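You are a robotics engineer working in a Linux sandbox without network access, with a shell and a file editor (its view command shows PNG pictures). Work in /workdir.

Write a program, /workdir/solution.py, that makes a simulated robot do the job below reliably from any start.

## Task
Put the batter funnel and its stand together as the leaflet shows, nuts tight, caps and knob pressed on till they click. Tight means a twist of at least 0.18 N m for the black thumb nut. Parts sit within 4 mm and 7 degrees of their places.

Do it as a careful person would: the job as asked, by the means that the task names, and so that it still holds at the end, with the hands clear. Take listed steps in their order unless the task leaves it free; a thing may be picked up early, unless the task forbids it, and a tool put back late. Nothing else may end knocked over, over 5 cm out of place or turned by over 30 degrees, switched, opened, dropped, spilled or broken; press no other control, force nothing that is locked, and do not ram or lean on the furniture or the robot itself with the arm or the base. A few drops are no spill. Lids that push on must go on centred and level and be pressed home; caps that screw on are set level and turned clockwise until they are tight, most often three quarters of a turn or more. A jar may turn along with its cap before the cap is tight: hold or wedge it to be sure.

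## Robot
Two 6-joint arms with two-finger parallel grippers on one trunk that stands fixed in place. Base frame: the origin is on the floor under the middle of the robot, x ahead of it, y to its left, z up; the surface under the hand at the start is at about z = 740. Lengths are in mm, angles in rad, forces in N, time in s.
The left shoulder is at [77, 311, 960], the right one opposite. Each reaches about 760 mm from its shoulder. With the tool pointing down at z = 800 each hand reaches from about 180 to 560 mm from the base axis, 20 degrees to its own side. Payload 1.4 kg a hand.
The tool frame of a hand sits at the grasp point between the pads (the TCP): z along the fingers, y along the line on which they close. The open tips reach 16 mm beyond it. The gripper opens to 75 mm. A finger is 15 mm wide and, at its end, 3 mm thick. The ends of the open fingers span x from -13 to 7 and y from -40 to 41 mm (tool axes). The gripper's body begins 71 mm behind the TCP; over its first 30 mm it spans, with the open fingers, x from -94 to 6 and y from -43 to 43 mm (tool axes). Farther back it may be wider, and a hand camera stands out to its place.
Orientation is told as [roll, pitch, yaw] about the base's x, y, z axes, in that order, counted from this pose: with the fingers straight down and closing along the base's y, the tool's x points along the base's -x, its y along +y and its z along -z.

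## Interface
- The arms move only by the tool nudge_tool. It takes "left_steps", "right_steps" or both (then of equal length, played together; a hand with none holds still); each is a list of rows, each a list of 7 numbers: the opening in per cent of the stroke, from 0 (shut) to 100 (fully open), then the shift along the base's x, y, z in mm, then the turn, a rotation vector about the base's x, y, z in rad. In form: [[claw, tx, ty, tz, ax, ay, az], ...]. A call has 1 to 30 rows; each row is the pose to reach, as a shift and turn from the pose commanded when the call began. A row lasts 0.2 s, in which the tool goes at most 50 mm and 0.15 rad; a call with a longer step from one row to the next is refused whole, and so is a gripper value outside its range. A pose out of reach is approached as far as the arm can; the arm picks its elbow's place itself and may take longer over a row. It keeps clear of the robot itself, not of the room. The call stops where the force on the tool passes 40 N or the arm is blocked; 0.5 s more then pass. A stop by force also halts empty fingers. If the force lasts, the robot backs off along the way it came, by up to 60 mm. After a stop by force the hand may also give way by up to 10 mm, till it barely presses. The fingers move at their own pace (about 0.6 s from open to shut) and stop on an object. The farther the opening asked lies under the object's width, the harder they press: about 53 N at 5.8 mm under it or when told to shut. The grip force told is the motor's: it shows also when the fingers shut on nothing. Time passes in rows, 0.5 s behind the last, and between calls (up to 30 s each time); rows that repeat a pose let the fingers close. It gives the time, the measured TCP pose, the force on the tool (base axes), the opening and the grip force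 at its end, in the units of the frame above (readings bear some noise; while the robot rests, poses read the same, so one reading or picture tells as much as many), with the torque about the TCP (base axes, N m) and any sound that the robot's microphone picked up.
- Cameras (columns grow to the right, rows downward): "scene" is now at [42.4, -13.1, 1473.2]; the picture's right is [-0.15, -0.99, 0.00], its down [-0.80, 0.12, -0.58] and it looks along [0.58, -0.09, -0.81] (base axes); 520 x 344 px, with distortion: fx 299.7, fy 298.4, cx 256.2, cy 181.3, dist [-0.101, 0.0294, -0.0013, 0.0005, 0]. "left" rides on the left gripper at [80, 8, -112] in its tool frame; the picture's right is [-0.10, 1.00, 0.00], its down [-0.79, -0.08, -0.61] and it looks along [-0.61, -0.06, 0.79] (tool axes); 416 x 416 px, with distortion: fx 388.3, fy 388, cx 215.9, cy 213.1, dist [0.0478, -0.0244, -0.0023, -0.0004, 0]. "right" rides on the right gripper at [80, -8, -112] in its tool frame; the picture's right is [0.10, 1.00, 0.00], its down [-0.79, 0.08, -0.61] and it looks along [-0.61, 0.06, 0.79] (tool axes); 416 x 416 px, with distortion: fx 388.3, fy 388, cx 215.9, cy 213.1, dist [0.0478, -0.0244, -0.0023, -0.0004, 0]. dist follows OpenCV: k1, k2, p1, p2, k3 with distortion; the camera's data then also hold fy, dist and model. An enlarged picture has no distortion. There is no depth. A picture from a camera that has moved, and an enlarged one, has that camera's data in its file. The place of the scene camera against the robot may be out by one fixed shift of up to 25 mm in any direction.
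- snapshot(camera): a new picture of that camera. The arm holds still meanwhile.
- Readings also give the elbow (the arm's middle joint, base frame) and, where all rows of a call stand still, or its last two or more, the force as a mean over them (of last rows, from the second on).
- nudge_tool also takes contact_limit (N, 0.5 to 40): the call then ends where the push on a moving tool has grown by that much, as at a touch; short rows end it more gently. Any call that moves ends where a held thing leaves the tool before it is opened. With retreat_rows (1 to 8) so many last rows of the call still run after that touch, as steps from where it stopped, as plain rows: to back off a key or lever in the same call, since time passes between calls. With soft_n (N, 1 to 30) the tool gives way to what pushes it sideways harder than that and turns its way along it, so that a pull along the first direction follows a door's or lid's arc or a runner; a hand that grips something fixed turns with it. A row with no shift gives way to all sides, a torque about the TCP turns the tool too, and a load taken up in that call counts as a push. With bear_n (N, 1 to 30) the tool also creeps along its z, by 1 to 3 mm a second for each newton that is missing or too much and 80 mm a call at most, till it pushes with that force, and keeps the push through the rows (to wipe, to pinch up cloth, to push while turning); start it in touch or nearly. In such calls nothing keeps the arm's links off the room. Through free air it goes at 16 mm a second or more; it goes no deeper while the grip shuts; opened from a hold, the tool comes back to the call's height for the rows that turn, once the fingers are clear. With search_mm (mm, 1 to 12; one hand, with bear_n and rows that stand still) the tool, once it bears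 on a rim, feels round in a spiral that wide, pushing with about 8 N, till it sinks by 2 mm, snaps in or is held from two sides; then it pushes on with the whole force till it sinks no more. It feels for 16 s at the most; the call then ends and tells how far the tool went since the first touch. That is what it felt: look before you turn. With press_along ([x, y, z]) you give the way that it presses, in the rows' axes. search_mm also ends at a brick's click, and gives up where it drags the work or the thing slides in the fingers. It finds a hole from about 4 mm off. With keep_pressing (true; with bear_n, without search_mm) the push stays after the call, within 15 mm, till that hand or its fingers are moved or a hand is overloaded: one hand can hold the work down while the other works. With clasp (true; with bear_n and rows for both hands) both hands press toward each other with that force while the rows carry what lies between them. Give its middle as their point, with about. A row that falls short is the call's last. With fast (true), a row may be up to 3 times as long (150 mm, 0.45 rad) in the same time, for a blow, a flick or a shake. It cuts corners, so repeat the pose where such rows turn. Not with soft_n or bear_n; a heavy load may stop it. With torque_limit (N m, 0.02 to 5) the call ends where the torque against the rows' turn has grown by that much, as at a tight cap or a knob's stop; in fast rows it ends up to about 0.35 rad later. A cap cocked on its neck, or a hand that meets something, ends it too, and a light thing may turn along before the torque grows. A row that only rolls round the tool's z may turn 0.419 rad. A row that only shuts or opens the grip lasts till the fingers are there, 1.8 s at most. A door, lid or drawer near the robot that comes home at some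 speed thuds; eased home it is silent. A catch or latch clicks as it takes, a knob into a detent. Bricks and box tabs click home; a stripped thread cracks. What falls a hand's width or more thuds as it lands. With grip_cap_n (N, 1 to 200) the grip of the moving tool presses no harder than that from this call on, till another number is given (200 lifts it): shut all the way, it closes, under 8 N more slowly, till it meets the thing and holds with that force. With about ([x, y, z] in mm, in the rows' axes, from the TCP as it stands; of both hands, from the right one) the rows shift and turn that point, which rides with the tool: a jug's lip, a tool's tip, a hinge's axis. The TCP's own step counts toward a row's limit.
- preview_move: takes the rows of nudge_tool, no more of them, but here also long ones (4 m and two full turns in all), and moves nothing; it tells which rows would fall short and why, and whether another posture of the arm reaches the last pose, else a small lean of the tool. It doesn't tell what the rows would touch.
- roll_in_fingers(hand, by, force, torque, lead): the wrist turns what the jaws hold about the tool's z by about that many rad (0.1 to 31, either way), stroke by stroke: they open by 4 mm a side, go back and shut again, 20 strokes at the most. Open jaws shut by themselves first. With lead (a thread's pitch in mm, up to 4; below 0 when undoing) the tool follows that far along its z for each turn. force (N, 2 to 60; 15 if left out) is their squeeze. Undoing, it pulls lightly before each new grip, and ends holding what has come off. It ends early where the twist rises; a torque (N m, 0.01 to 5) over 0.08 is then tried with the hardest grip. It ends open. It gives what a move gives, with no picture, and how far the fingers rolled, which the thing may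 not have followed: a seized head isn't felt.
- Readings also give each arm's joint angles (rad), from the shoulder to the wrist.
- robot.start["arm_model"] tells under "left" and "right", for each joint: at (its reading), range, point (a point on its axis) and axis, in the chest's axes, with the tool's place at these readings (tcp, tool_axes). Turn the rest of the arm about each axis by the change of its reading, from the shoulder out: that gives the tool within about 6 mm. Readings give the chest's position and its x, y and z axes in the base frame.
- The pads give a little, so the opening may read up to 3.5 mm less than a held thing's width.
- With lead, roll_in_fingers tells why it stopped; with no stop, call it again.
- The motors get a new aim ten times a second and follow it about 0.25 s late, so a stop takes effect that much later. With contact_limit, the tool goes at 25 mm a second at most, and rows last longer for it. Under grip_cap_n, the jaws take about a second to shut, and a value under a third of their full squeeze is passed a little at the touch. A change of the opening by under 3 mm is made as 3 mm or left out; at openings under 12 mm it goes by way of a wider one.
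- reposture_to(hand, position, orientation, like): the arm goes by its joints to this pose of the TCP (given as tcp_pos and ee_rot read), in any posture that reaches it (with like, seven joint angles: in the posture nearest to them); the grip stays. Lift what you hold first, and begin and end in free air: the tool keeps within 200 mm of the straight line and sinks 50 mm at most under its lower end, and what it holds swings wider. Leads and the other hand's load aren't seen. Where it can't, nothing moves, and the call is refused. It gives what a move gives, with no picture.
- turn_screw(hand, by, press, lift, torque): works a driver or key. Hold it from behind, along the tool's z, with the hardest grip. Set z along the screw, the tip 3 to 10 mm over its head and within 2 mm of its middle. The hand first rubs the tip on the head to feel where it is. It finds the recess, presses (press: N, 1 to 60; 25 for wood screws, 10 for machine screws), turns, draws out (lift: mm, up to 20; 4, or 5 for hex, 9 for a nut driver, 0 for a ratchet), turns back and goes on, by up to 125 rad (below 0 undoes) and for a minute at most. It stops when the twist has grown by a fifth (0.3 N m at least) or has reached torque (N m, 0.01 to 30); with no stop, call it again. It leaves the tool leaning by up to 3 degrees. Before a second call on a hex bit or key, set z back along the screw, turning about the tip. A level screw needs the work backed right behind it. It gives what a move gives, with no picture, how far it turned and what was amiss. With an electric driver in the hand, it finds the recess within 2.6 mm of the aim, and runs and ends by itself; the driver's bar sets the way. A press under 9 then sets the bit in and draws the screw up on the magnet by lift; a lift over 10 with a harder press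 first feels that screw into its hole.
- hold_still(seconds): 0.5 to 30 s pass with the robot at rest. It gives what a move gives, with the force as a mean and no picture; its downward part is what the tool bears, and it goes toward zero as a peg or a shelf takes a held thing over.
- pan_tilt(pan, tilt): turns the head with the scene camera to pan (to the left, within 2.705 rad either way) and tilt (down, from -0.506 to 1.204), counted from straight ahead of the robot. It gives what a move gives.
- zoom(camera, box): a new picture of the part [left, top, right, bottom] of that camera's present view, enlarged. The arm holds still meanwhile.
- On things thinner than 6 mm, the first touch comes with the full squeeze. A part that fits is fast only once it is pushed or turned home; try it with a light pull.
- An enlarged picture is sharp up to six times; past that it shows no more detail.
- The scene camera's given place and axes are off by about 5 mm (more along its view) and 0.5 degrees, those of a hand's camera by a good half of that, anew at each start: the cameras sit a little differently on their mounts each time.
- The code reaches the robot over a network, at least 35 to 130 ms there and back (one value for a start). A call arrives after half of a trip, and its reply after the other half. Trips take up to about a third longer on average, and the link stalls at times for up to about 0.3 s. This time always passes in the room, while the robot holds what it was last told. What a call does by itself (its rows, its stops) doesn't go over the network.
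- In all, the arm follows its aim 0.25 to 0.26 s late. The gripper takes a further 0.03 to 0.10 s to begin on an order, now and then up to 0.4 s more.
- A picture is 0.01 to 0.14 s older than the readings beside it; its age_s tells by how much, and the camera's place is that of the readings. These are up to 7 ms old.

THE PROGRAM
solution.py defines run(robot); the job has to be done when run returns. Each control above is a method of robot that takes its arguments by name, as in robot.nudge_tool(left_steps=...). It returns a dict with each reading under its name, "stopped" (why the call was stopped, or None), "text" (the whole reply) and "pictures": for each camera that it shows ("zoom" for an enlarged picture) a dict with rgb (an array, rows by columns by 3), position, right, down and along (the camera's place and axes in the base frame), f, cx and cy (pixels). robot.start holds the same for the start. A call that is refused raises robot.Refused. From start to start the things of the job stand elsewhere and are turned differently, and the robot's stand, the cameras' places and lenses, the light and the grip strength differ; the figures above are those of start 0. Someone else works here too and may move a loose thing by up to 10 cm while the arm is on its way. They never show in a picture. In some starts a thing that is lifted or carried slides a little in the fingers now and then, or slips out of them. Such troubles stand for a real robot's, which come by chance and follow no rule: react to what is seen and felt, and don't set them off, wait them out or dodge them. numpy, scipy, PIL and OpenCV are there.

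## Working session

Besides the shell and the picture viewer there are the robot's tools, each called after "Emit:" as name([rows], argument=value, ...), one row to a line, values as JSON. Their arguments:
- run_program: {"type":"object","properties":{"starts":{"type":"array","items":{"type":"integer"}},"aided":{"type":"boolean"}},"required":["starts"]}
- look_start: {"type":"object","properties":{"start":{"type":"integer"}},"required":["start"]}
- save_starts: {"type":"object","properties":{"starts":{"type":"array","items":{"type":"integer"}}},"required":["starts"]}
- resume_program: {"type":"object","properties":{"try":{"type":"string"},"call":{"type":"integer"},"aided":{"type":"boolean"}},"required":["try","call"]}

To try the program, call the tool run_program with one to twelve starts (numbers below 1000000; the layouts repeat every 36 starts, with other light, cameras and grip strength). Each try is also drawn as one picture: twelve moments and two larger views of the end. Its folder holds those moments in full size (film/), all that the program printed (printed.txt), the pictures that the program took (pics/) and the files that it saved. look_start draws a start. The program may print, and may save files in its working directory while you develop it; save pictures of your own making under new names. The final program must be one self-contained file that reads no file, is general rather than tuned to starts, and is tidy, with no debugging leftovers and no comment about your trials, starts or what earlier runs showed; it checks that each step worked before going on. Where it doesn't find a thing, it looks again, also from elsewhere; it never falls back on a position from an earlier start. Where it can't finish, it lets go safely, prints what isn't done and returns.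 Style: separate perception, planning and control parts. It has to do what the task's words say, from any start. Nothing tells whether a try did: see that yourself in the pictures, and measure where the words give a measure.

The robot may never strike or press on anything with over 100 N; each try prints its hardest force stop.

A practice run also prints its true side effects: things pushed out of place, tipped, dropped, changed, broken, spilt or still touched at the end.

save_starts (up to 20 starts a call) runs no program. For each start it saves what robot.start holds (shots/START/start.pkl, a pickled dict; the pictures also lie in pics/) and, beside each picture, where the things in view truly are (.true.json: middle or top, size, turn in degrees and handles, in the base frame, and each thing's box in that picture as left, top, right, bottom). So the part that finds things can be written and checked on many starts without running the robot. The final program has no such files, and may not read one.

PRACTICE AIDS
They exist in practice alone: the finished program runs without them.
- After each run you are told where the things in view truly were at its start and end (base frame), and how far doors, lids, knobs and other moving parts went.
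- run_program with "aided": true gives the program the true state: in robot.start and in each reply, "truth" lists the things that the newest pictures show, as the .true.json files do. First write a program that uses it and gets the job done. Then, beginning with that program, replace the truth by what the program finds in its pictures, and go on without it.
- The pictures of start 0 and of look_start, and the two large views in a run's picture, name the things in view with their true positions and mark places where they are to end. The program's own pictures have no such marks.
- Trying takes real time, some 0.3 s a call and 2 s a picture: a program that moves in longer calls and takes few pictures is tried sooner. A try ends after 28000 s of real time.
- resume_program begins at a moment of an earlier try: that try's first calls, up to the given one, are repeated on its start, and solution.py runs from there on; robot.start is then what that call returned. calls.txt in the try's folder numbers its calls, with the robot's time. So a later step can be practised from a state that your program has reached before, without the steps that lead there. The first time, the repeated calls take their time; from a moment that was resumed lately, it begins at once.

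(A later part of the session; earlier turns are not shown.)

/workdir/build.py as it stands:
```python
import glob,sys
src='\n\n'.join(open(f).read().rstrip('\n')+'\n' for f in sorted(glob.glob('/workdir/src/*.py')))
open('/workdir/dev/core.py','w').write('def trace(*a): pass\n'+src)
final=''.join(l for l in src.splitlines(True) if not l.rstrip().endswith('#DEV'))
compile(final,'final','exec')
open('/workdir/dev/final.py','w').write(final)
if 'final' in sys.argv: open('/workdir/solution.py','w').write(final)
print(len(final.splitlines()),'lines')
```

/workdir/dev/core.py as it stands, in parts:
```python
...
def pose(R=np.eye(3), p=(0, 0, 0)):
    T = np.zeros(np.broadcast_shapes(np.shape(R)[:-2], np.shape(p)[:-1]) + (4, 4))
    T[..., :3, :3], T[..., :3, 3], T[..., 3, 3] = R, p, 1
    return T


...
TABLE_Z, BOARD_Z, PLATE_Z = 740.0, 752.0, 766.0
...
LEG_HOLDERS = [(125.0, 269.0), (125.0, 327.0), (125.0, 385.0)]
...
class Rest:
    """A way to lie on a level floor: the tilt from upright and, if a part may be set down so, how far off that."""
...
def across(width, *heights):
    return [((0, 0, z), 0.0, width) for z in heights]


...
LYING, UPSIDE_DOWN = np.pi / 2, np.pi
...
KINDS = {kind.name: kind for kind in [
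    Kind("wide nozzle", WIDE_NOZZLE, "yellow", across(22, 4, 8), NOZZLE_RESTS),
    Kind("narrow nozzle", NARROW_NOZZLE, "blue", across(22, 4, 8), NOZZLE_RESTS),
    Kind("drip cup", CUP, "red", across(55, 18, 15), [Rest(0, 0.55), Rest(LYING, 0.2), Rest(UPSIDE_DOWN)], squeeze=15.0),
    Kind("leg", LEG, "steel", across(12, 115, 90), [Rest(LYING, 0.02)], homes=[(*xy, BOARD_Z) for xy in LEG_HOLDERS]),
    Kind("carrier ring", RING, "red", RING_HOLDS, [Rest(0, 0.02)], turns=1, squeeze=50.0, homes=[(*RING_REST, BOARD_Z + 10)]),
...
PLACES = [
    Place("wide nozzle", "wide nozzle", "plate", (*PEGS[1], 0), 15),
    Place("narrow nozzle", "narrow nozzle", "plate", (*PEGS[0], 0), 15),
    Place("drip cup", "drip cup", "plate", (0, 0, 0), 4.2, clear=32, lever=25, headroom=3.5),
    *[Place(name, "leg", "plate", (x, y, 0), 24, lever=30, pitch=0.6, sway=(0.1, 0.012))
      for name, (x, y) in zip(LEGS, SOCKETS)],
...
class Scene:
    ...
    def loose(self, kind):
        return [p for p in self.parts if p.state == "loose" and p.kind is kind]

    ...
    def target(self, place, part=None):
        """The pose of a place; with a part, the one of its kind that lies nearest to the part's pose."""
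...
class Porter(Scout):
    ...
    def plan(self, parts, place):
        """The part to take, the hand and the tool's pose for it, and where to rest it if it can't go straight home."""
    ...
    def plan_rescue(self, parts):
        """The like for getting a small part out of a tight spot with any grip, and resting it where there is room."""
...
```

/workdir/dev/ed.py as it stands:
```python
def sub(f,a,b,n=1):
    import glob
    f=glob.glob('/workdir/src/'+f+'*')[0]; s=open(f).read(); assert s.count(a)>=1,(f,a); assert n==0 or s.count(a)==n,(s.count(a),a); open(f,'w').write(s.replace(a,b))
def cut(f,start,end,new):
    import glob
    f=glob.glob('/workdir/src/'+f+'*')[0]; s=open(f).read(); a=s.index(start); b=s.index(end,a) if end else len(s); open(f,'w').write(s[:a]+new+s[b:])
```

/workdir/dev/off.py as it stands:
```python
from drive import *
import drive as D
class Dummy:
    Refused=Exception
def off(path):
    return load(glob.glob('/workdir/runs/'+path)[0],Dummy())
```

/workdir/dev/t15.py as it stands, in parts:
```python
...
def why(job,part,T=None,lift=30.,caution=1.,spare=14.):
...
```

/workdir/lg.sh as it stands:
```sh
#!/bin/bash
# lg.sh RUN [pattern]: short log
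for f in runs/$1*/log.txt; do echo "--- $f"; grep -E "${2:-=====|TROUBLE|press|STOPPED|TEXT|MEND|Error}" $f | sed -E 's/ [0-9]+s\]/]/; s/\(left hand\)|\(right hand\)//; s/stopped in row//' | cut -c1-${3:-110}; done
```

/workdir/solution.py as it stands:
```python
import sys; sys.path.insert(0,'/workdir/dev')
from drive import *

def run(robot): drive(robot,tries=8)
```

```bash
cd /workdir && cat src/h_planning.py
```

```text
# ======================================================================================
# Planning: free room, routes, grips and regrips
# ======================================================================================

SPARE_OPENING = 14.0
PAD_POINTS = np.array([(1, 0, 3), (1, 0, 6), (1, 0, 9), (1, 0, 12), (4, 0, 12.7), (-2, 0, 12.7)])
PITCH_STEP = np.radians(10)
FULL_CIRCLE = np.arange(-17, 19) * PITCH_STEP
JOINT_LEVERS = np.array([450, 450, 350, 335, 335, 250])
SLANTS = (np.pi / 2, 0.35, -0.35, 1.2, -1.2, 0.75, -0.75)


def clearance(centres, radii, bodies, far=30.0):
    """For each set of balls in a stack, the smallest gap to any of the bodies (at most far)."""
    flat, radii = centres.reshape(-1, 3), np.tile(radii, len(centres))
    gaps = np.full(len(flat), far)
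    low, high = flat.min(0) - radii.max() - far, flat.max(0) + radii.max() + far
    for body in bodies:
        T, shape = body.T, body.shape
        corners = apply(T, shape.corners)
        if (corners.max(0) > low).all() and (corners.min(0) < high).all():
            local = apply(inverse(T), flat)
            outside = np.maximum(np.abs(local - shape.middle) - (shape.high - shape.middle), 0)
            near = np.flatnonzero(np.sqrt((outside * outside).sum(1)) - radii < gaps)
            if len(near):
                gaps[near] = np.minimum(gaps[near], shape.distance(local[near]) - radii[near])
    return gaps.reshape(len(centres), -1).min(1)


def arm_balls(arm, q, balls):
    """Centres and radii of the balls that ride with the tool and of those round the links, for a stack of angles."""
    T, points, axes = arm.rough_chain(q)
    shoulder, elbow, wrist, knuckle = np.moveaxis(points[:, 1:5], 1, 0)
    links = [knuckle + 62 * axes[:, 4], (knuckle + wrist) / 2, *np.linspace(wrist, elbow, 6), (shoulder + elbow) / 2]
    return (np.concatenate([apply(T, balls[:, :3]), np.stack(links, 1)], 1),
            np.r_[balls[:, 3], np.full(len(links), 44.0)])


def gaps_between(centres, radii, other_centres, other_radii):
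    """For each set of balls in a stack, the smallest gap to one other set of balls."""
    gaps = cdist(centres.reshape(-1, 3), other_centres) - other_radii
    return (gaps.min(1).reshape(len(centres), -1) - radii).min(1)


class Room:
    """What one arm, with these balls riding on its tool, has to keep clear of, and the clutter that it should."""

    def __init__(self, arm, balls, bodies, other=None, clutter=()):
        self.arm, self.balls, self.bodies, self.other, self.clutter = arm, balls, bodies, other, clutter

    def gaps_by_sort(self, q):
        """For each set of angles, the least gap to known things and that to the clutter.

        The robot shuns its own trunk going by the readings, not the truth.
        """
        centres, radii = arm_balls(self.arm, np.asarray(q), self.balls)
        as_read = apply(moved(chain(np.asarray(q))[0], self.arm.foot), self.balls[:, :3])
        gaps = np.minimum(clearance(centres, radii, self.bodies), clearance(as_read, self.balls[:, 3], [Solid(TRUNK)]))
        if self.other is not None:
            gaps = np.minimum(gaps, gaps_between(centres, radii, *self.other) - 10)
        return np.c_[gaps, clearance(centres, radii, self.clutter)]

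    def gaps(self, q):
        return self.gaps_by_sort(q).min(1)

    def waypoints(self, ends, end_tools):
        """Joint angles to try on the way: first above both ends, then scattered between them, the nearest first."""
        rng = np.random.default_rng(0)
        inward = unit((self.arm.root()[:3, 3] - end_tools[:, :3, 3]) * [1, 1, 0])
        raised = [self.arm.rough_joints_for(moved(end_tools, up * EZ + back * inward))
                  for up in (35, 80, 0, 140, 200) for back in (0, 60, 140) if up or back]
        mixed = ends[0] + rng.uniform(-0.1, 1.1, (400, 1)) * (ends[1] - ends[0])
        mixed += rng.normal([0, -0.35, 0, 0, 0, 0], [0.3, 0.35, 0.35, 0.5, 0.4, 0.4], mixed.shape)
        nodes = np.vstack(raised + [mixed[cdist(mixed * JOINT_LEVERS, ends * JOINT_LEVERS).sum(1).argsort()]])
        return nodes[joint_room(nodes) > 0.05]

    def route(self, goal, margin=20.0):
        """The corners of a free way in joint space from where the arm is to the goal, or None.

        Ways are grown from both ends until they meet. Near the ends they may be as tight as the ends are.
        """
        ends = np.array([self.arm.q, goal])
        end_gaps, end_tools = self.gaps_by_sort(ends), self.arm.rough_chain(ends)[0]

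        def free(q):
            away = cdist(self.arm.rough_chain(q)[0][:, :3, 3], end_tools[:, :3, 3])
            return (self.gaps_by_sort(q) > np.minimum((end_gaps - 1.5 + 0.2 * away[..., None]).min(1), margin)).all(1)

        def passable(a, b):
            q = np.linspace(a, b, int(travel(a, b) / 12) + 2)
            return free(q[2::5] if len(q) > 10 else q).all() and free(q).all()

        def extended(ways, q):
            nearest = sorted(ways, key=lambda way: np.linalg.norm((way[-1] - q) * JOINT_LEVERS))[:2]
            return next(([*way, q] for way in nearest if passable(way[-1], q)), None)

        def shortened(way):
            k = next((k for k in range(len(way) - 1, 1, -1) if passable(way[0], way[k])), 1)
            return [way[k], *shortened(way[k:])] if len(way) > 1 else []

        if passable(*ends):
            return [goal]
        nodes, outward, homeward = self.waypoints(ends, end_tools), [[ends[0]]], [[goal]]
        for q in nodes[free(nodes)][:120]:
            out, home = extended(outward, q), extended(homeward, q)
            if out and home:
                return shortened(out + home[-2::-1])
            outward += [out] if out else []
            homeward += [home] if home else []
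        return None


def strain(q, least_room):
    """A cost for postures near the joints' limits and with a stretched elbow."""
    room = joint_room(q)
    cost = 2 * np.maximum(0.9 - q[..., 2], 0) + 3 * np.maximum(0.3 - room, 0) + 0.15 * (q[..., 4:] ** 2).sum(-1)
    return np.where(room > least_room, cost, np.inf)


def way_out(T):
    """The tool's poses on leaving a part that it held at T: up first, then back to where the camera sees it."""
    back = -T[..., :3, 2]
    return np.array([moved(T, up * EZ + away * back) for up, away in ((0, 0), (10, 0), (20, 0), (20, 20), (20, 42))])


@dataclass
class Grips:
    """Poses of the tool in a part's frame. Those that differ in pitch alone follow each other in rows.

    The fingers come with the opening, and have the part if they stop between the two widths.
    """

    T: np.ndarray
    pitch: np.ndarray
    cost: np.ndarray
    opening: float
    row: int = 1
    widths: tuple = ()


def depth_cost(pad):
    """Grips cost least where they have the part deep between the middles of the pads."""
    return 0.012 * (pad[..., 2] - 3) ** 2 + 0.1 * np.abs(pad[..., 0] - 1)


@lru_cache(None)
def grips_for(kind, spare):
    """The grips on a kind of part for fingers that open by so much more than its width."""
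    pitches = FULL_CIRCLE if kind.turns == 0 else np.arange(-3, 10) * PITCH_STEP
    poses, cost = [], []
    for (point, heading, _), pad in itertools.product(kind.holds, PAD_POINTS[:4] if kind.large else PAD_POINTS):
        R = tool_axes(heading, pitches)
        poses.append(pose(R, point - R @ pad))
        cost += [depth_cost(pad)] * len(pitches)
    poses, opening = np.concatenate(poses), min(kind.width + spare, FULL_OPENING)
    balls = hand_balls(round(opening))
    cost = np.where(clearance(apply(poses, balls[:, :3]), balls[:, 3], [Solid(kind.shape)]) > 1.5, cost, np.inf)
    return Grips(poses, np.resize(pitches, len(poses)), cost, opening, len(pitches), (kind.width - 5, kind.width + 5))


def slanted_grips(kind, slant):
    """Grips that close across a small part at a slant, or along its axis. They serve to get it out of a tight spot."""
    R = turning(EX, slant) @ tool_axes(0.0, FULL_CIRCLE)
    across = (kind.shape.skin - kind.shape.middle) @ R[0, :, 1]
    middle = kind.shape.middle + R[0, :, 1] * (across.max() + across.min()) / 2
    poses = np.concatenate([pose(R, middle - R @ pad) for pad in PAD_POINTS[2:]])
    cost = np.repeat(depth_cost(PAD_POINTS[2:]), len(FULL_CIRCLE))
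    return Grips(poses, np.resize(FULL_CIRCLE, len(poses)), cost, np.ptp(across) + 7,
                 widths=(6, np.ptp(across) + 3))


def wall_and_spout_grips(kind):
    """The funnel's grips, and those on its spout, which serve only to turn it round when it has fallen over."""
    spout = [((0, 0, 13), heading, 13.8) for heading in np.arange(12) * np.pi / 12]
    grips = grips_for(replace(kind, holds=kind.holds + spout, turns=0), 25.0)
    return replace(grips, pitch=np.where(grips.T[:, 2, 3] > 60, grips.pitch, np.pi), widths=(0, 19))


def levels_of_care(kind):
    """What to plan with, the safest first: the grips, whether stopovers are allowed, and the caution."""
    for spare, with_stopovers, caution in ((14, False, 1), (7, False, 1), (14, True, 1), (7, True, 1), (6, True, 0.6)):
        yield grips_for(kind, spare), with_stopovers, caution
    if kind.shape is FUNNEL:
        yield wall_and_spout_grips(kind), True, 0.6


def turning_grips(kind):
    """Grips on a nut that is home, so high that the fingertips stay clear of what is under it."""
    pitches = np.arange(2, 7) * PITCH_STEP
    R = tool_axes(0.0, pitches)
    return replace(grips_for(kind, SPARE_OPENING), T=pose(R, 10.5 * EZ - R @ [3.5, 0, 12.2]), pitch=pitches, cost=0 * pitches)


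def grips_like(T, opening, leeway=0.0):
    """The grip T, and what it would be if the part were turned between the pads by up to the leeway."""
    turns = np.linspace(-leeway, leeway, 7) if leeway > 0.05 else np.zeros(1)
    poses = T @ pose(p=PAD) @ pose(turning(EY, turns)) @ pose(p=-PAD)
    return Grips(poses, 0 * turns, 5 * np.abs(turns), opening)


class Reach:
    """What each grip costs one arm on a part in a given pose. Collisions are checked in full only on demand.

    Plans are made with full caution, so that the moves, checked with less, still find room.
    A part that has to be pressed needs a firm posture.
    """

    def __init__(self, arm, kind, grips, T, floors, bodies, lift=30.0, extra=0.0, caution=1.0, firm=False):
        self.arm, self.part_pose = arm, T
        self.least_room, self.least_gap = 0.1 * caution, 2.6 * caution - 1.6
        shut = hand_balls(round(kind.width))
        self.room = Room(arm, np.vstack([hand_balls(round(grips.opening)), shut[shut[:, 2] > 0]]), bodies)
        self.tools = (T @ kind.symmetries) @ grips.T[:, None]
        self.cost = np.full(self.tools.shape[:2], np.inf)
        self.cost[:] = (grips.cost + extra)[:, None]
        self.cost[self.tools[..., 2, 2] > 0.3] = np.inf
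        for rise in (0, lift):
            left = np.isfinite(self.cost)
            self.cost[left] += strain(arm.rough_joints_for(moved(self.tools[left], rise * EZ)), self.least_room) / 2
        left = np.isfinite(self.cost)
        if firm:
            give = softness(arm.rough_joints_for(self.tools[left]))
            self.cost[left] += np.where(give < 9 / caution, give ** 2 / 6, np.inf)
        if left.any():
            balls = self.room.balls[ConvexHull(self.room.balls[:, :3]).vertices]
            low = clearance(apply(self.tools[left], balls[:, :3]), balls[:, 3], floors, far=3.0) < self.least_gap
            self.cost[left] += np.where(low, np.inf, 0)
        self.checked = np.zeros(len(self.cost), bool)

    @property
    def least(self):
        return self.cost.min(1)

    def check(self, grip):
        self.checked[grip] = True
        turns = np.flatnonzero(np.isfinite(self.cost[grip]))
        if len(turns) == 0:
            return
        q = self.arm.rough_joints_for(way_out(self.tools[grip, turns]))
        gaps = np.where(joint_room(q) > self.least_room / 2, self.room.gaps(np.nan_to_num(q).reshape(-1, 6)).reshape(len(q), -1), -9)
        tight = 0.25 * np.maximum(4 - gaps[0], 0) + 0.15 * np.maximum(10 - gaps[2:].min(0), 0)
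        self.cost[grip, turns] += np.where(gaps.min(0) > self.least_gap, tight, np.inf)

    def is_free(self, grip, turn):
        self.check(grip)
        return np.isfinite(self.cost[grip, turn])

    def tool(self, grip):
        return self.tools[grip, self.cost[grip].argmin()]

    def arc(self, grip):
        """The longest run of the grip's free tool poses round the part, clockwise, that the joints can follow."""
        self.check(grip)
        free = np.isfinite(self.cost[grip])
        q = self.arm.rough_joints_for(self.tools[grip])
        joined = free & np.roll(free, 1) & (np.abs(q - np.roll(q, 1, 0)).max(1) < 0.6)
        runs = [[k, *(j - 1 for j in itertools.takewhile(joined.__getitem__, range(k, k - 16, -1)))]
                for k in np.flatnonzero(free)]
        return self.tools[grip, max(runs, key=len, default=[])]

    def best(self):
        """The tool's pose for the cheapest grip that is free, or None."""
        while np.isfinite(self.least.min()):
            grip = self.least.argmin()
            if self.checked[grip]:
                return self.tool(grip)
            self.check(grip)
        return None


@dataclass
class Stop:
    """A pose on a part's way to its place, with each hand's reach there."""

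    reaches: list
    T: np.ndarray
    leeway: float = 0.0

    def taking(self):
        return np.concatenate([reach.least for reach in self.reaches])

    def leaving(self, row):
        """For each grip: the cost of letting the part go here, and the grip whose tool pose serves for it."""
        costs, steps = self.taking(), int(self.leeway / PITCH_STEP)
        index, shifts = np.arange(len(costs)), np.arange(-steps, steps + 1)[:, None]
        near = index - index % row + (index + shifts) % row
        options = costs[near] + 5 * PITCH_STEP * np.abs(shifts)
        return options.min(0), near[options.argmin(0), index]


def cheapest_way(start, stopovers, goal, row):
    """The cost and the first move (hand's number, tool's pose, next stop) of the best way through up to two stopovers."""
    stops = [start, *stopovers, goal]
    takes, leaves = [s.taking() for s in stops], [s.leaving(row) for s in stops]
    count = len(takes[0]) // len(start.reaches)
    moves = np.array([(take + [cost for cost, _ in leaves]).min(1) for take in takes]) + 6.0
    for _ in range(400):
        total = moves[0, :, None] + moves + moves[:, -1]
        np.fill_diagonal(total, moves[0] + moves[:, -1])
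        total[[0, -1]] = total[:, [0, -1]] = np.inf
        total[-1, -1] = moves[0, -1]
        if not np.isfinite(total.min()):
            break
        path = list(dict.fromkeys([0, *np.unravel_index(total.argmin(), total.shape), len(stops) - 1]))
        grips = [(takes[a] + leaves[b][0]).argmin() for a, b in zip(path, path[1:])]
        used = [use for a, b, g in zip(path, path[1:], grips) for use in ((a, g), (b, leaves[b][1][g]))]
        unchecked = [(i, g) for i, g in dict.fromkeys(used) if not stops[i].reaches[g // count].checked[g % count]]
        if not unchecked:
            hand = grips[0] // count
            return total.min(), hand, start.reaches[hand].tool(grips[0] % count), stops[path[1]]
        for i, g in unchecked:
            stops[i].reaches[g // count].check(g % count)
            takes[i], leaves[i] = stops[i].taking(), stops[i].leaving(row)
            moves[i] = (takes[i] + [cost for cost, _ in leaves]).min(1) + 6.0
            moves[:, i] = (takes + leaves[i][0]).min(1) + 6.0
    return np.inf, None, None, None


def roomy_spots(scene, part):
    """Points on the board where a part may be set down: two on either side of the plate."""
    spots = np.array([(x, y, BOARD_Z) for x in (-100, -50, 0, 50, 100) for y in np.arange(-380, 381, 40.0)])
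    girth = min(np.median(part.shape.high - part.shape.low), 60)
    room = clearance(spots[:, None] + 8 * EZ, np.zeros(1), scene.things(part), far=150.0) - girth / 2
    room = np.minimum(room, (BOARD_HALF - np.abs(spots[:, :2])).min(1) - part.kind.size / 2 + 15)
    worth = np.minimum(room, 50) - 0.06 * np.linalg.norm(apply(inverse(scene.rig.base.T), spots)[:, :2] - [400, 0], axis=1)
    for side in (1, -1):
        left = (spots[:, 1] * side > 0) & (room > 8)
        for _ in range(2):
            if left.any():
                spot = spots[np.where(left, worth, -np.inf).argmax()]
                left &= np.linalg.norm(spots - spot, axis=1) > 110
                yield spot


def laid_out(scene, part, rests):
    """The free poses on the roomy spots of a part that lies in these ways, given as (axes, leeway)."""
    kind, skin = part.kind, part.shape.skin[::len(part.shape.skin) // 150 + 1]
    poses = [(kind.centred(R, spot + kind.half_height(R) * EZ), leeway) for spot in roomy_spots(scene, part)
             for R, leeway in rests]
    return [(T, leeway) for T, leeway in poses
            if clearance(apply(T, skin)[None], np.zeros(len(skin)), scene.things(part)) > 7]


def resting_places(scene, part):
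    """Poses, each with its leeway, in which a part will stay when it is set down."""
    return laid_out(scene, part, [(R, rest.leeway) for rest in part.kind.rests if rest.leeway
                                  for R in part.kind.orientations(rest.tilt, 0.8)])


def makeshift_places(scene, part):
    """The like for a held part that fits none of those: poses that are handy for the arm, from which it may tip."""
    return laid_out(scene, part, [(R, 0.3) for R in tool_axes(np.arange(8) * np.pi / 4, 0.3) @ part.value[:3, :3]])


def roomiest(tool, opening, bodies):
    """Of the poses within two millimetres of the tool's, the one at which the open fingertips have most room."""
    shifts = np.array([(x, y, 0) for x in (0, -1.5, 1.5) for y in (0, -1, 1, -2, 2)])
    tools, balls = tool @ pose(p=shifts), hand_balls(round(opening))
    tips = balls[balls[:, 2] > -5]
    centres = apply(moved(tools, 3 * EZ), tips[:, :3]).reshape(-1, 1, 3)
    gaps = clearance(centres, np.zeros(1), bodies).reshape(len(tools), -1) - tips[:, 3]
    return tools[(np.exp(-gaps).max(1) + 0.04 * np.linalg.norm(shifts, axis=1)).argmin()]


def camera_poses(arm, mount, focus, distances, pitches):
    """Tool poses that aim the hand's camera at a point, a little beyond the fingertips, and their joint angles."""
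    heading, pitch, distance = (a.ravel() for a in np.meshgrid(np.arange(20) * np.pi / 10, pitches, distances))
    R = tool_axes(heading, pitch)
    tools = pose(R, focus - R @ unit([-0.48, 0, 0.88]) * distance[:, None] - R @ mount[:3, 3])
    q = arm.rough_joints_for(tools)
    return tools[joint_room(q) > 0.12], q[joint_room(q) > 0.12]


def open_views(hand, room, points, bodies):
    """Joint angles, each with its worth, at which a hand's camera looks down on these points past the bodies."""
    focus = points.mean(0)
    distances = np.array([215, 285, 365]) + np.ptp(points, axis=0).max() / 2
    tools, q = camera_poses(hand.tool, hand.camera.value, focus, distances, (-0.6, -0.3, 0.0, 0.3))
    eyes = apply(tools, hand.camera.value[:3, 3])
    worth, far = 0.85 - np.abs(unit(eyes - focus)[:, 2] - 0.85), np.linalg.norm(eyes - focus, axis=1) / 2000
    return [(worth[k] * unhidden(points, eyes[k], bodies).mean() ** 2 - far[k], q[k])
            for k in np.flatnonzero(room.gaps(q) > 22 if len(q) else [])]


def side_views(hand, room, first_eye, focus, bodies, blockers):
    """Joint angles, the best first, at which a hand's camera adds most to another eye's view of bodies at a point."""
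    tools, q = camera_poses(hand.tool, hand.camera.value, focus, (235, 290, 360, 450), (-0.1, 0.2, 0.5, 0.8))
    if len(q) == 0:
        return []
    eyes = apply(tools, hand.camera.value[:3, 3])
    rays, distance = unit(focus - eyes), np.linalg.norm(focus - eyes, axis=1)
    worth = (1 - (rays @ unit(focus - first_eye)) ** 2) / np.sqrt(distance) * np.exp(-0.1 * np.abs(q - hand.tool.q).max(1))
    worth *= room.gaps(q) > 22
    blockers, ranked = [b for b in blockers if b is not hand and b not in hand.limbs], []
    for k in [k for k in np.argsort(-worth)[:45] if worth[k] > 0]:
        shares = []
        for body in bodies:
            rows = body.shape.edges(apply(inverse(body.T), eyes[k]), 3.0)
            X = apply(body.T, rows[:, :3] + 0.25 * rows[:, 6:9])
            X = X[np.linalg.norm(X - focus, axis=1) < 22 + bodies[0].shape.high[1]]
            shares.append(unhidden(X[::len(X) // 150 + 1], eyes[k], blockers).mean() if len(X) else 1)
        ranked.append((worth[k] * min(shares), k))
    return [q[k] for value, k in sorted(ranked, reverse=True) if value > 0]
```

```bash
cd /workdir && ls runs/051_start30 && head -c 1500 runs/051_start30/calls.txt && ls runs/051_start30/pics | head -5 && ls runs/051_start30/pics | wc -l && cat dev/t46.py && ls runs/051_start30/ck runs/051_start32/ck runs/051_start34/ck runs/051_start57/ck && df -h . | tail -1
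```

```text
calls.txt
ck
film
film.png
log.txt
looks
pics
printed.txt
solution.py
1 2.4 s nudge_tool
2 2.5 s snapshot
3 5.0 s nudge_tool
4 5.0 s snapshot
5 6.2 s pan_tilt
6 6.2 s snapshot
7 6.3 s snapshot
8 6.5 s zoom
9 6.7 s zoom
10 6.8 s zoom
11 7.0 s zoom
12 7.3 s zoom
13 7.6 s zoom
14 9.6 s zoom
15 11.1 s zoom
16 11.4 s zoom
17 11.4 s zoom
18 11.5 s zoom
19 11.6 s zoom
20 11.6 s zoom
21 11.8 s zoom
22 11.8 s zoom
23 11.9 s zoom
24 12.0 s zoom
25 12.0 s zoom
26 12.1 s zoom
27 12.2 s zoom
28 12.2 s zoom
29 12.3 s zoom
30 12.4 s zoom
31 13.5 s zoom
32 14.9 s zoom
33 17.3 s zoom
34 18.1 s zoom
35 20.4 s zoom
36 22.6 s zoom
37 23.5 s zoom
38 25.4 s zoom
39 27.2 s zoom
40 30.4 s zoom
41 32.0 s zoom
42 34.6 s zoom
43 38.8 s zoom
44 43.0 s zoom
45 47.2 s zoom
46 51.5 s zoom
47 55.7 s zoom
48 57.3 s zoom
49 61.3 s zoom
50 65.1 s zoom
51 70.1 s zoom
52 74.2 s nudge_tool
53 74.3 s snapshot
54 77.0 s nudge_tool
55 77.1 s snapshot
56 81.4 s nudge_tool
57 81.4 s snapshot
58 84.5 s nudge_tool
59 84.6 s snapshot
60 90.5 s nudge_tool
61 90.5 s snapshot
62 96.3 s nudge_tool
63 100.3 s nudge_tool
64 100.3 s snapshot
65 103.1 s nudge_tool
66 103.1 s snapshot
67 107.2 s nudge_tool
68 107.3 s snapshot
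69 111.8 s nudge_tool
70 111.9 s snapshot
71 116.4 s nudge_tool
72 116.5 s snapshot
73 121.6 s nudge_tool
74 121.7 s zoom
75 121.8 s zoom
76 124.6 s zoom
77 127.7 s zoom
78 129.6 s zoom
79 132.4 s zoom
80 134.3 s zoom
81 136.9 s zoom
82 139.4 s zoom
83 143.9 s nudge_tool
84 143.9 s zoom
85 144.0 s zoom
86 151.3 s nudge_tool
87 154.5 s nudge_tool
88 154.5 s zoom
89 154.6 s zoom000_left.json
000_left.png
000_right.json
000_right.png
000_scene.json
1026
from t15 import *
import json
np.set_printoptions(precision=2,suppress=True,linewidth=200)
def getpic(run,n,cam):
    f=glob.glob(f'/workdir/runs/{run}/pics/{n:03d}_*.json')[0]; d=json.load(open(f)); d['rgb']=cv2.imread(f[:-4]+'png')[...,::-1].copy(); return Picture(d,cam)
if __name__=='__main__':
  for run in ('048_start27','048_start28'):
    job=off(run+'/ck/*_p.pkl'); sc=job.scene; part=sc.loose(KINDS['funnel'])[0]; STATE['job']=job
    for h in job.rig.hands: h.tool.q=PARKED[h.side]
    T=part.T; part.state='missing'
    S=Search(sc,job.rig,getpic(run,16,job.rig.head),part); spins=np.arange(-1.57,1.57,0.04)
    t=time.time(); w=S.spin_worths(T,spins); print(time.time()-t,w.round().astype(int))
    T2=T@pose(turning(EZ,spins[w.argmax()])); g=S.rate(Guess(T2,(1,1,.5),(.01,.01,.05)),None); print(g.notes,np.degrees(np.arctan2(*g.fitted[1::-1,0])))
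runs/051_start30/ck:
0147_p.pkl
0170_0.pkl
0283_1.pkl
0333_2.pkl
0417_3.pkl
0458_4.pkl
0480_t.pkl
0551_t.pkl
0616_t.pkl
0636_t.pkl
0726_t.pkl
0794_t.pkl
0817_t.pkl
0826_t.pkl

runs/051_start32/ck:
0074_0.pkl
0074_p.pkl
0117_1.pkl
0262_2.pkl
0321_3.pkl
0363_4.pkl
0405_5.pkl
0449_6.pkl
0487_7.pkl
0531_8.pkl
0575_9.pkl
0617_10.pkl
0659_11.pkl
0700_12.pkl
0718_t.pkl
0792_t.pkl
0866_t.pkl
0940_t.pkl

runs/051_start34/ck:
0069_p.pkl
0074_t.pkl
0118_t.pkl
0120_0.pkl
0120_t.pkl
0164_1.pkl
0214_2.pkl
0292_3.pkl
0331_4.pkl
0370_5.pkl
0412_6.pkl
0452_7.pkl
0490_8.pkl
0570_9.pkl
0614_10.pkl
0656_11.pkl
0705_12.pkl
0720_t.pkl
0728_t.pkl
0768_t.pkl
0776_t.pkl
0800_t.pkl
0808_t.pkl
0827_t.pkl
0835_t.pkl

runs/051_start57/ck:
0066_0.pkl
0066_p.pkl
0109_1.pkl
0154_2.pkl
0200_3.pkl
0251_4.pkl
0294_5.pkl
0332_6.pkl
0374_7.pkl
0385_t.pkl
0425_t.pkl
0508_t.pkl
0517_t.pkl
0535_t.pkl
0668_t.pkl
0755_t.pkl
0787_t.pkl
/dev/vda        252G   19G   63G  23% /
```

```bash
cd /workdir/dev && cat t15.py | head -40 && python3 - <<'E'
from ed import *
sub('b_','across(12, 115, 90), [Rest(LYING, 0.02)], homes=[(*xy, BOARD_Z) for xy in LEG_HOLDERS]),','across(12, 115, 90), [Rest(0), Rest(LYING, 0.02)],\n         homes=[(*xy, BOARD_Z) for xy in LEG_HOLDERS]),')
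E
cd .. && python3 build.py && cd dev && cat > t60.py <<'E'
from t46 import *
import time
for ck,pl,kind in (('051_start57/ck/0374_7.pkl',7,'cap'),('051_start55/ck/0175_2.pkl',2,'drip cup'),('051_start34/ck/0720_t.pkl',12,'spring')):
    job=off(ck); STATE['job']=job; sc=job.scene
    if kind=='spring': sc.leaflet.at=pose(p=[210,35,TABLE_Z])
    t=time.time()
    parts=sc.loose(KINDS[kind]); print(ck,[p.middle for p in parts])
    r=job.plan(parts,PLACES[pl]); print(r and (r[1].side,r[2][:3,2],len(r[3])),time.time()-t)
E
python3 t60.py; tail -5 log.txt
```

```text
from off import *
def why(job,part,T=None,lift=30.,caution=1.,spare=14.):
    grips=grips_for(part.kind,spare); T=part.T if T is None else T
    print(part.kind.name,apply(T,part.shape.middle),'base',apply(inverse(job.rig.base.T),apply(T,part.shape.middle)),'tilt',np.degrees(np.arccos(T[2,2])).round())
    for hand in job.rig.hands:
        r=job.reach(hand,part,grips,T,lift=lift,caution=caution)
        tools=r.tools; ok=np.isfinite(grips.cost)[:,None]&(tools[...,2,2]<.3)
        q=hand.tool.rough_joints_for(tools); j=ok&(joint_room(q)>.1)&(joint_room(hand.tool.rough_joints_for(moved(tools,lift*EZ)))>.1)
        a=np.isfinite(r.cost)
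        for g in range(len(r.cost)): r.check(g)
        b=np.isfinite(r.cost)
        print(' ',hand.side,'down',ok.sum(),'joints',j.sum(),'floors',a.sum(),'all',b.sum(),'pitches',sorted(set(np.degrees(grips.pitch[b.any(1)]).round().astype(int).tolist())))
if __name__=='__main__':
    job=off('025_start11/ck/*_9.pkl'); part=job.scene.loose(KINDS['cap'])[0]; why(job,part)
    for T,l in resting_places(job.scene,part)[:10]: why(job,part,T)
    why(job,part,job.scene.target(PLACES[9]))
    job=off('021_start15/ck/*_0.pkl')
    for p in job.scene.known():
        if not p.kind.large: why(job,p)
3075 lines
051_start57/ck/0374_7.pkl [array([-143.6 ,  204.97,  758.86]), array([-101.47,  194.85,  758.88]), array([-140.39,  276.88,  758.85])]
('right', array([ 0.32,  0.56, -0.77]), 0) 0.2384345531463623
051_start55/ck/0175_2.pkl [array([100.19, 158.02, 762.88])]
('left', array([ 0.27, -0.17, -0.95]), 0) 2.072216033935547
051_start34/ck/0720_t.pkl [array([ 195.13, -260.58,  744.66])]
None 1.4400370121002197
[1064 1081s] plan funnel right 7.51 33.0 17 1 True [ -60.  -200.   789.8] 62.0
[1064 1081s] plan funnel right 7.17 12.0 17 1 True [  42.  -172.   789.8] 62.0
[1064 1081s] plan funnel right 7.13 12.0 17 1 True [ -60.  -200.   789.8] 62.0
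[374 354s] plan cap right 19.97 40.0 32 1 True [-101.47  194.85  758.88] 0.0
[175 222s] plan drip cup left 7.54 19.0 69 1 True [100.19 158.02 762.88] 2.0
```

```bash
cd /workdir && cat src/a_geometry.py | head -60; cat src/i_control.py; awk 'length>125' dev/final.py | wc -l; awk 'length>120' dev/final.py | wc -l; python3 -m pyflakes dev/final.py 2>&1 | head
```

```text
"""Assembles the batter funnel and its stand as the leaflet shows.

The file has four parts: models (shapes, arm), perception, planning and control.
Lengths are in mm, angles in rad; poses are 4 x 4 matrices; a twist is (shift, turn).
World poses are told in the frame of the stand: its axis is x = y = 0, and z is the base's height.
"""
import itertools
import re
from contextlib import suppress
from dataclasses import dataclass, field, replace
from functools import cached_property, lru_cache

import cv2
import numpy as np
from scipy.spatial import ConvexHull
from scipy.spatial.distance import cdist
from scipy.spatial.transform import Rotation

# ======================================================================================
# Geometry
# ======================================================================================

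EX, EY, EZ = np.eye(3)


def unit(v):
    v = np.asarray(v, float)
    return v / np.maximum(np.linalg.norm(v, axis=-1, keepdims=True), 1e-12)


def skew(w):
    return np.array([[0.0, -w[2], w[1]], [w[2], 0.0, -w[0]], [-w[1], w[0], 0.0]])


def rot(w):
    """The rotation matrix of a rotation vector."""
    return cv2.Rodrigues(np.asarray(w, float))[0]


def turning(axis, angle):
    """The rotations about a unit axis by one angle or by a stack of angles."""
    K, angle = skew(axis), np.asarray(angle, float)[..., None, None]
    return np.eye(3) + np.sin(angle) * K + (1 - np.cos(angle)) * (K @ K)


def rotvec(R):
    return Rotation.from_matrix(R).as_rotvec()


def swing(a, b):
    """The smallest rotation that takes the direction a to b."""
    a, b = unit(a), unit(b)
    axis = np.cross(a, b)
    if np.linalg.norm(axis) < 1e-9:
        axis = np.cross(a, EY if abs(a[1]) < 0.9 else EX)
    return rot(unit(axis) * angle_between(a, b))


def angle_between(a, b):
    return np.arctan2(np.linalg.norm(np.cross(a, b)), np.dot(a, b))
# ======================================================================================
# Control: the robot, its hands and cameras
# ======================================================================================

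ARM_FOOT = {"left": np.array([60.0, 300.0, 0.0]), "right": np.array([60.0, -300.0, 0.0])}
JOINT_FRICTION = np.array([5.0, 16.0, 10.0, 8.5, 6.0, 7.5]) / 1000


def camera_pose(data):
    U, _, V = np.linalg.svd(np.array([data["right"], data["down"], data["along"]]).T)
    return pose(U @ V, data["position"])


def eased(length, top=46.0):
    """The shares of a way that rows reach which start and end slowly."""
    for count in itertools.count(1):
        k = np.arange(count)
        steps = np.minimum(np.minimum(14 + 16 * k, 7 + 13 * k[::-1]), top)
        if steps.sum() >= length:
            return np.cumsum(steps) / steps.sum()


class Hand:
    """One arm with its gripper and camera. Its moves are told as true poses of the tool in the world.

    The joints are springs with friction: each one trails its aim by its friction, on the side it came from.
    The span is the opening with which the fingers take their present load and let it go; they hold it between the widths.
    """

    def __init__(self, rig, side):
        self.rig, self.side = rig, side
        self.foot = ARM_FOOT[side] + rig.reply["chest position"]
        self.tool = ArmErrors(rig.belief, rig.base, self.foot, self.joints_read())
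        self.lens = rig.reply["pictures"][side]
        self.cast = colour_cast(self.lens["rgb"])
        self.mounts = [inverse(self.pose_read()) @ camera_pose(self.lens)]
        self.camera = Frame(rig.belief, self.mounts[0], spread(3.0, 0.005), self.tool)
        self.aim = self.tool.q
        self.friction = JOINT_FRICTION
        self.opening = self.span = FULL_OPENING
        self.widths = (0, 0)
        self.load = self.grip = None
        self.limbs = [Solid(shape) for shape in LIMBS]

    def pose_read(self):
        reply = self.rig.reply
        return pose(Rotation.from_euler("xyz", reply[self.side + "_ee_rot"]).as_matrix() @ FINGERS_DOWN,
                    reply[self.side + "_tcp_pos"])

    def joints_read(self):
        return solve_joints(moved(self.pose_read(), -self.foot), clip=True)

    @property
    def T(self):
        return self.tool.T

    @property
    def width(self):
        return self.rig.reply[self.side + "_grip_width"]

    @property
    def shape(self):
        return hand_shape(round(self.width))

    @property
    def torque(self):
        return self.rig.reply[self.side + "_ft_torque"]

    @property
    def holds(self):
        """Whether the fingers have stopped on something as wide as their load."""
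        return max(self.widths[0], 1.2) < self.width < self.widths[1]

    def get_ready(self, grips):
        self.span, self.widths = grips.opening, grips.widths

    def solids(self):
        """The hand and the arm's links as they hide things from the cameras."""
        joints = self.tool.rough_chain(self.tool.q)[1][1:5]
        for limb, start, end in zip(self.limbs, joints, joints[1:]):
            limb.at = pose(swing(EZ, end - start), start)
        return [self, *self.limbs]

    def balls(self):
        """Balls that cover the hand and what it holds."""
        balls = hand_balls(round(self.width))
        if self.load is None:
            return balls
        skin = apply(self.load.value, self.load.shape.skin[::len(self.load.shape.skin) // 180 + 1])
        return np.vstack([balls, np.c_[skin, np.ones(len(skin))]])

    def view(self):
        return Lens(self.lens, self.camera)

    def picture(self, box=None):
        data = self.rig.photograph(self.side, box)
        seen = camera_pose(data)
        if len(self.mounts) < 12:
            self.mounts.append(inverse(self.pose_read()) @ seen)
        mount = pose(Rotation.from_matrix([m[:3, :3] for m in self.mounts]).mean().as_matrix(),
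                     np.mean(self.mounts, 0)[:3, 3])
        self.tool.read(solve_joints(moved(seen @ inverse(mount), -self.foot), clip=True))
        return Picture(data, self.camera)

    def play(self, aims, expected=None, **options):
        """Send the motors through these aims, a row for each, or more where they lie far apart.

        Returns whether they were stopped for the expected reason; any other stop is a trouble.
        """
        rows, last = [], self.aim
        for q in aims:
            if not joint_room(q) > -0.03:
                raise Trouble("a pose is out of reach")
            rows += list(np.linspace(last, q, int(travel(last, q) / 48) + 2)[1:])
            last = q
        for first in range(0, len(rows), 30):
            start, batch = chain(self.aim)[0], np.array(rows[first:first + 30])
            steps = [[self.opening / FULL_OPENING * 100, *(T[:3, 3] - start[:3, 3]),
                      *rotvec(T[:3, :3] @ start[:3, :3].T)] for T in chain(batch)[0]]
            reply = self.rig.call("nudge_tool", **{self.side + "_steps": np.array(steps).tolist()}, **options)
            self.aim = self.tool.q if reply["stopped"] else batch[-1]
            if reply["stopped"] and expected and expected in reply["stopped"]:
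                return True
            if reply["stopped"]:
                raise Trouble(reply["stopped"])
        return False

    def follow(self, path, free=True, **options):
        """Go through these motor angles, leading each joint by its friction. Free moves tell what the lead is."""
        q0, lead = self.tool.q, self.aim - self.tool.q
        aims, way, last, turned_at = [], np.zeros(6), q0, q0
        for q in path:
            going = np.abs(q - last) > 0.0008
            turned_at = np.where(going & (np.sign(q - last) != way), last, turned_at)
            way, last = np.where(going, np.sign(q - last), way), np.where(going, q, last)
            aims.append(np.clip(q + np.where(way != 0, way * self.friction, lead), JOINT_LOW - 0.02, JOINT_HIGH + 0.02))
        stopped = self.play(aims, **options)
        trace('follow', self.side, free, q0, lead, way, path[-1], self.aim, self.tool.q, len(path))  #DEV
        if free:
            q = self.tool.q
            turned_back = (way * lead < -0.8 * self.friction) & (np.abs(q - q0).max() < 0.15)
            self.friction = np.clip(self.friction - 0.15 * turned_back * way * (q - path[-1]),
                                    0.4 * JOINT_FRICTION, 2 * JOINT_FRICTION)
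            self.aim = q + np.where(way * (q - turned_at) > 0.003, way * self.friction,
                                    np.clip(self.aim - q, -self.friction, self.friction))
        return stopped

    def travel_through(self, corners):
        path, last = [], self.tool.q
        for q in corners:
            path += list(last + eased(travel(last, q))[:, None] * (q - last))
            last = q
        self.follow(path)

    def slide(self, poses, step=14.0, free=True):
        """Go in straight lines through these poses."""
        path, last = [], self.T
        for T in poses:
            length = max(np.linalg.norm(T[:3, 3] - last[:3, 3]), 200 * np.linalg.norm(rotvec(T[:3, :3] @ last[:3, :3].T)))
            path += [self.tool.joints_for(between(last, T, share))
                     for share in np.linspace(0, 1, int(length / step) + 2)[1:]]
            last = T
        if path:
            self.follow(path, free)

    def offset(self, goal, point):
        """The shift of a point of the tool and the tool's turn that lead to the goal."""
        return np.r_[apply(goal, point) - apply(self.T, point), rotvec(goal[:3, :3] @ self.T[:3, :3].T)]

    def nudge(self, goal, point, weights, free=True):
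        """One small step toward the goal, made by those joints that will carry it out most surely."""
        q, lead = self.tool.q, self.aim - self.tool.q
        root = np.kron(np.eye(2), self.tool.root()[:3, :3])
        J, wanted = weights[:, None] * (root @ jacobian(q, point)), weights * self.offset(goal, point)
        best = (np.inf, None)
        for used in itertools.product((0, 1), repeat=6):
            step = np.linalg.solve((J * used).T @ (J * used) + 25 * np.eye(6), (J * used).T @ wanted)
            doubt = (0.0007 + 0.13 * np.abs(np.sign(step) * self.friction - lead)) * used
            cost = ((J @ step - wanted) ** 2).sum() + ((J * doubt) ** 2).sum()
            if cost < best[0]:
                best = (cost, step)
        self.follow([q + best[1]], free)

    def steer(self, goal, point, lever, tolerance, tries=5, heights=0.4):
        """Bring a point of the tool to where the goal has it.

        A turn counts as a shift at the lever's length, and heights count less than other shifts.
        """
        weights = np.array([1, 1, heights, lever, lever, lever])
        for _ in range(tries):
            if np.linalg.norm(weights * self.offset(goal, point)) < tolerance:
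                break
            self.nudge(goal, point, weights)
        trace('steer', self.side, self.offset(goal, point) * [1, 1, 1, 1e3, 1e3, 1e3], _)  #DEV

    def land(self, goal, point):
        """Bring a point of the tool down to the face that lies where the goal has it. Returns whether it met that spot."""
        for _ in range(3):
            self.slide([moved(goal, 7 * EZ)])
            self.steer(moved(goal, 2.5 * EZ), point, 10, 1.0, heights=0.7)
            self.steer(goal, point, 10, 0.7, heights=0.7)
            miss = self.offset(goal, point)
            trace('land', miss, _)  #DEV
            if np.hypot(*miss[:2]) < 1.2 and miss[2] > -1.3:
                return True
        return False

    def give_for(self, force, point, q):
        """How far the aims must lie beyond the joint angles q for a point of the tool to press with a force (N)."""
        return jacobian(q, point)[:3].T @ (force @ self.tool.root()[:3, :3] / 1000) / JOINT_STIFFNESS

    def press(self, force, point, rocking=0.0):
        """Press down with a point of the tool, rising to a force and easing off again.

        If it lags too far behind its aim, the arm counts as blocked; in a soft posture it therefore presses less.
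        """
        q, asides = self.tool.q, np.repeat([EX, EY, -EX, -EY], 2, 0) * rocking if rocking else []
        ramp = np.outer(np.linspace(0, -min(force, 215 / softness(q)), 7), EZ)
        forces = [*ramp[1:], *ramp[[-1] * 4], *(ramp[-1] + aside for aside in asides), *ramp[-2::-1], *ramp[[0] * 3]]
        self.play([np.clip(q + self.give_for(F, point, q), JOINT_LOW, JOINT_HIGH) for F in forces], expected="blocked")

    def relax(self):
        self.play([self.tool.q])

    def open(self, width):
        self.opening = min(width, FULL_OPENING)
        self.relax()

    def shut(self, squeeze):
        self.opening = 0.0
        self.play([self.aim], grip_cap_n=squeeze if squeeze < 50 else 200)


class Rig:
    """The robot: its latest readings, the belief about it, its head and hands.

    It listens for parts that click on, and counts those that have popped off and not snapped back.
    """

    def __init__(self, robot):
        self.robot, self.reply = robot, robot.start
        self.belief = Belief()
        self.base = Frame(self.belief, np.eye(4), np.zeros((6, 6)))
        self.head = Frame(self.belief, np.eye(4), np.zeros((6, 6)), self.base)
        self.lens = robot.start["pictures"]["scene"]
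        self.cast = colour_cast(self.lens["rgb"])
        self.clicked, self.popped = False, 0
        self.hands = [Hand(self, side) for side in ARM_FOOT]

    def other(self, hand):
        return self.hands[hand is self.hands[0]]

    def arms(self):
        return [solid for hand in self.hands for solid in hand.solids()]

    def ask(self, name, **arguments):
        try:
            reply = getattr(self.robot, name)(**arguments)
        except self.robot.Refused as refusal:
            raise Trouble(f"the robot refused: {refusal}") from refusal
        heard = " ".join(line for line in reply["text"].splitlines() if line.startswith("heard"))
        for sound in re.findall("snap|click|pop", heard):
            if sound == "pop":
                self.popped += 1
            elif self.popped:
                self.popped -= 1
            else:
                self.clicked = True
        return reply

    def call(self, name, **arguments):
        self.reply = self.ask(name, **arguments)
        for hand in self.hands:
            hand.tool.read(hand.joints_read())
        return self.reply

    def photograph(self, camera, box=None):
        if box is None:
            return self.ask("snapshot", camera=camera)["pictures"][camera]
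        return self.ask("zoom", camera=camera, box=[int(v) for v in box])["pictures"]["zoom"]

    def turn_head(self, pan, tilt):
        self.call("pan_tilt", pan=float(pan), tilt=float(tilt))
        data = self.photograph("scene")
        self.head.reset(self.base.T @ camera_pose(data), spread(14.0, 0.01), self.base)
        return Picture(data, self.head)

    def view(self):
        return Lens(self.lens, self.head)

    def picture(self, box=None):
        return Picture(self.photograph("scene", box), self.head)
18
45
python3.13: No module named pyflakes
```

```bash
cd /workdir/dev && cat > t60.py <<'E'
from t46 import *
import time
job=off('051_start34/ck/0720_t.pkl'); STATE['job']=job; sc=job.scene
sc.leaflet.at=pose(p=[210,35,TABLE_Z]); print(sc.furniture[1] is sc.leaflet)
part=sc.loose(KINDS['spring'])[0]; print(part.T); why(job,part); why(job,part,spare=7,caution=.6)
why(job,part,sc.target(PLACES[12]),lift=77)
t=time.time()
try: r=job.plan_rescue([part]); print(r[1].side,r[2][:3,2],len(r[3]))
except Exception as e: print(e)
print(time.time()-t)
E
python3 t60.py; cd ..; ./lg.sh 051_start34 'plan|TROUBLE|ident.*spring' | tail -30
```

```text
True
[[  -0.     -1.      0.03  194.78]
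 [   0.03    0.03    1.   -273.57]
 [  -1.      0.      0.03  744.21]
 [   0.      0.      0.      1.  ]]
spring [ 195.13 -260.58  744.66] base [ 643.07 -334.35  742.22] tilt 88.0
  left down 7560 joints 0 floors 0 all 0 pitches []
  right down 7560 joints 1326 floors 0 all 0 pitches []
spring [ 195.13 -260.58  744.66] base [ 643.07 -334.35  742.22] tilt 88.0
  left down 7560 joints 0 floors 0 all 0 pitches []
  right down 7560 joints 1326 floors 0 all 0 pitches []
spring [ -0.07  -0.39 915.82] base [446.55 -75.79 914.35] tilt 0.0
  left down 6048 joints 754 floors 754 all 235 pitches [-150, -140, -130, -120, 30, 40, 50, 60, 70]
  right down 6048 joints 941 floors 941 all 371 pitches [-160, -150, -140, -130, -120, -30, -20, 20, 30, 40, 50, 60, 70, 160]
right [ 0.42 -0.46 -0.78] 4
0.10766363143920898
[708] plan spring right 23.7 15.0 19.8 0.6 False [ 193.  -259.5  746.9] 89.0
[710] ident 310 r spring OK [ 196.4 -261.2  747.9] [ing 87 e0.73 c0.90 g1.30 m5793] [ing 0 e0.53 c0.59 g0.79 m
[717] ident 314 r spring OK [ 195.5 -260.5  745.2] [ing 88 e0.76 c0.74 g1.07 m4699] [ing 1 e0.58 c0.58 g0.18 m
[720] TROUBLE spring no hand can bring it to its place
[725] ident 321 r spring OK [ 194.8 -262.3  744.8] [ing 88 e0.64 c0.76 g1.20 m4088] [ing 89 e0.62 c0.51 g0.36 
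[728] TROUBLE spring no hand can bring it to its place
[733] ident 328 r spring OK [ 195.2 -263.2  743.5] [ing 88 e0.63 c0.72 g1.10 m3429] [ing 0 e0.59 c0.59 g0.22 m
[757] ident 336 head spring OK [ 192.  -258.3  746.9] [ing 91 e0.73 c0.86 g1.20 m1119] [ing 0 e0.59 c0.04 g0.0
[757] plan spring right 22.37 15.0 19.8 0.6 False [ 192.  -258.3  746.9] 91.0
[759] ident 337 r spring OK [ 194.4 -257.6  746.4] [ing 90 e0.65 c0.89 g1.46 m5796] [ing 1 e0.50 c0.59 g0.94 m
[765] ident 341 r spring OK [ 194.3 -262.7  746. ] [ing 89 e0.62 c0.75 g1.19 m3542] [ing 89 e0.59 c0.53 g0.37 
[768] TROUBLE spring no hand can bring it to its place
[773] ident 348 r spring OK [ 194.6 -263.8  745.5] [ing 88 e0.63 c0.74 g1.15 m4032] [ing 89 e0.61 c0.45 g0.29 
[776] TROUBLE spring no hand can bring it to its place
[781] ident 355 r spring OK [ 195.  -263.9  746.9] [ing 90 e0.60 c0.75 g1.21 m3121] [ing 1 e0.70 c0.56 g0.20 m
[784] plan spring right 23.01 15.0 19.8 0.6 False [ 193.5 -262.7  746.4] 90.0
[786] ident 359 r spring OK [ 195.4 -258.1  746.8] [ing 90 e0.73 c0.89 g1.35 m5411] [ing 1 e0.51 c0.58 g0.78 m
[789] plan spring right 23.7 15.0 19.8 0.6 False [ 193.9 -259.6  746.6] 90.0
[791] ident 363 r spring OK [ 195.2 -261.3  746.7] [ing 85 e0.55 c0.91 g1.44 m5322] [ing 1 e0.49 c0.58 g0.82 m
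[797] ident 367 r spring OK [ 193.9 -260.   745. ] [ing 81 e0.76 c0.78 g1.29 m5339] [ing 0 e0.61 c0.52 g0.20 m
[800] TROUBLE spring no hand can bring it to its place
[805] ident 374 r spring OK [ 194.5 -260.7  744.9] [ing 81 e0.78 c0.78 g1.22 m5615] [ing 89 e0.60 c0.49 g0.34 
[808] TROUBLE spring no hand can bring it to its place
[813] ident 381 r spring OK [ 194.1 -263.2  746.9] [ing 89 e0.68 c0.73 g1.14 m3320] [ing 89 e0.59 c0.39 g0.27 
[816] plan spring right 23.03 15.0 19.8 0.6 False [ 193.1 -262.3  746.5] 90.0
[818] ident 385 r spring OK [ 196.  -258.5  746.8] [ing 90 e0.73 c0.87 g1.24 m5272] [ing 1 e0.51 c0.63 g0.78 m
[824] ident 389 r spring OK [ 193.6 -262.5  747. ] [ing 89 e0.62 c0.76 g1.21 m3666] [ing 89 e0.56 c0.53 g0.43 
[827] TROUBLE spring no hand can bring it to its place
[832] ident 396 r spring OK [ 194.2 -263.1  745.1] [ing 89 e0.60 c0.74 g1.15 m3433] [ing 0 e0.67 c0.53 g0.19 m
[835] TROUBLE spring no hand can bring it to its place
```

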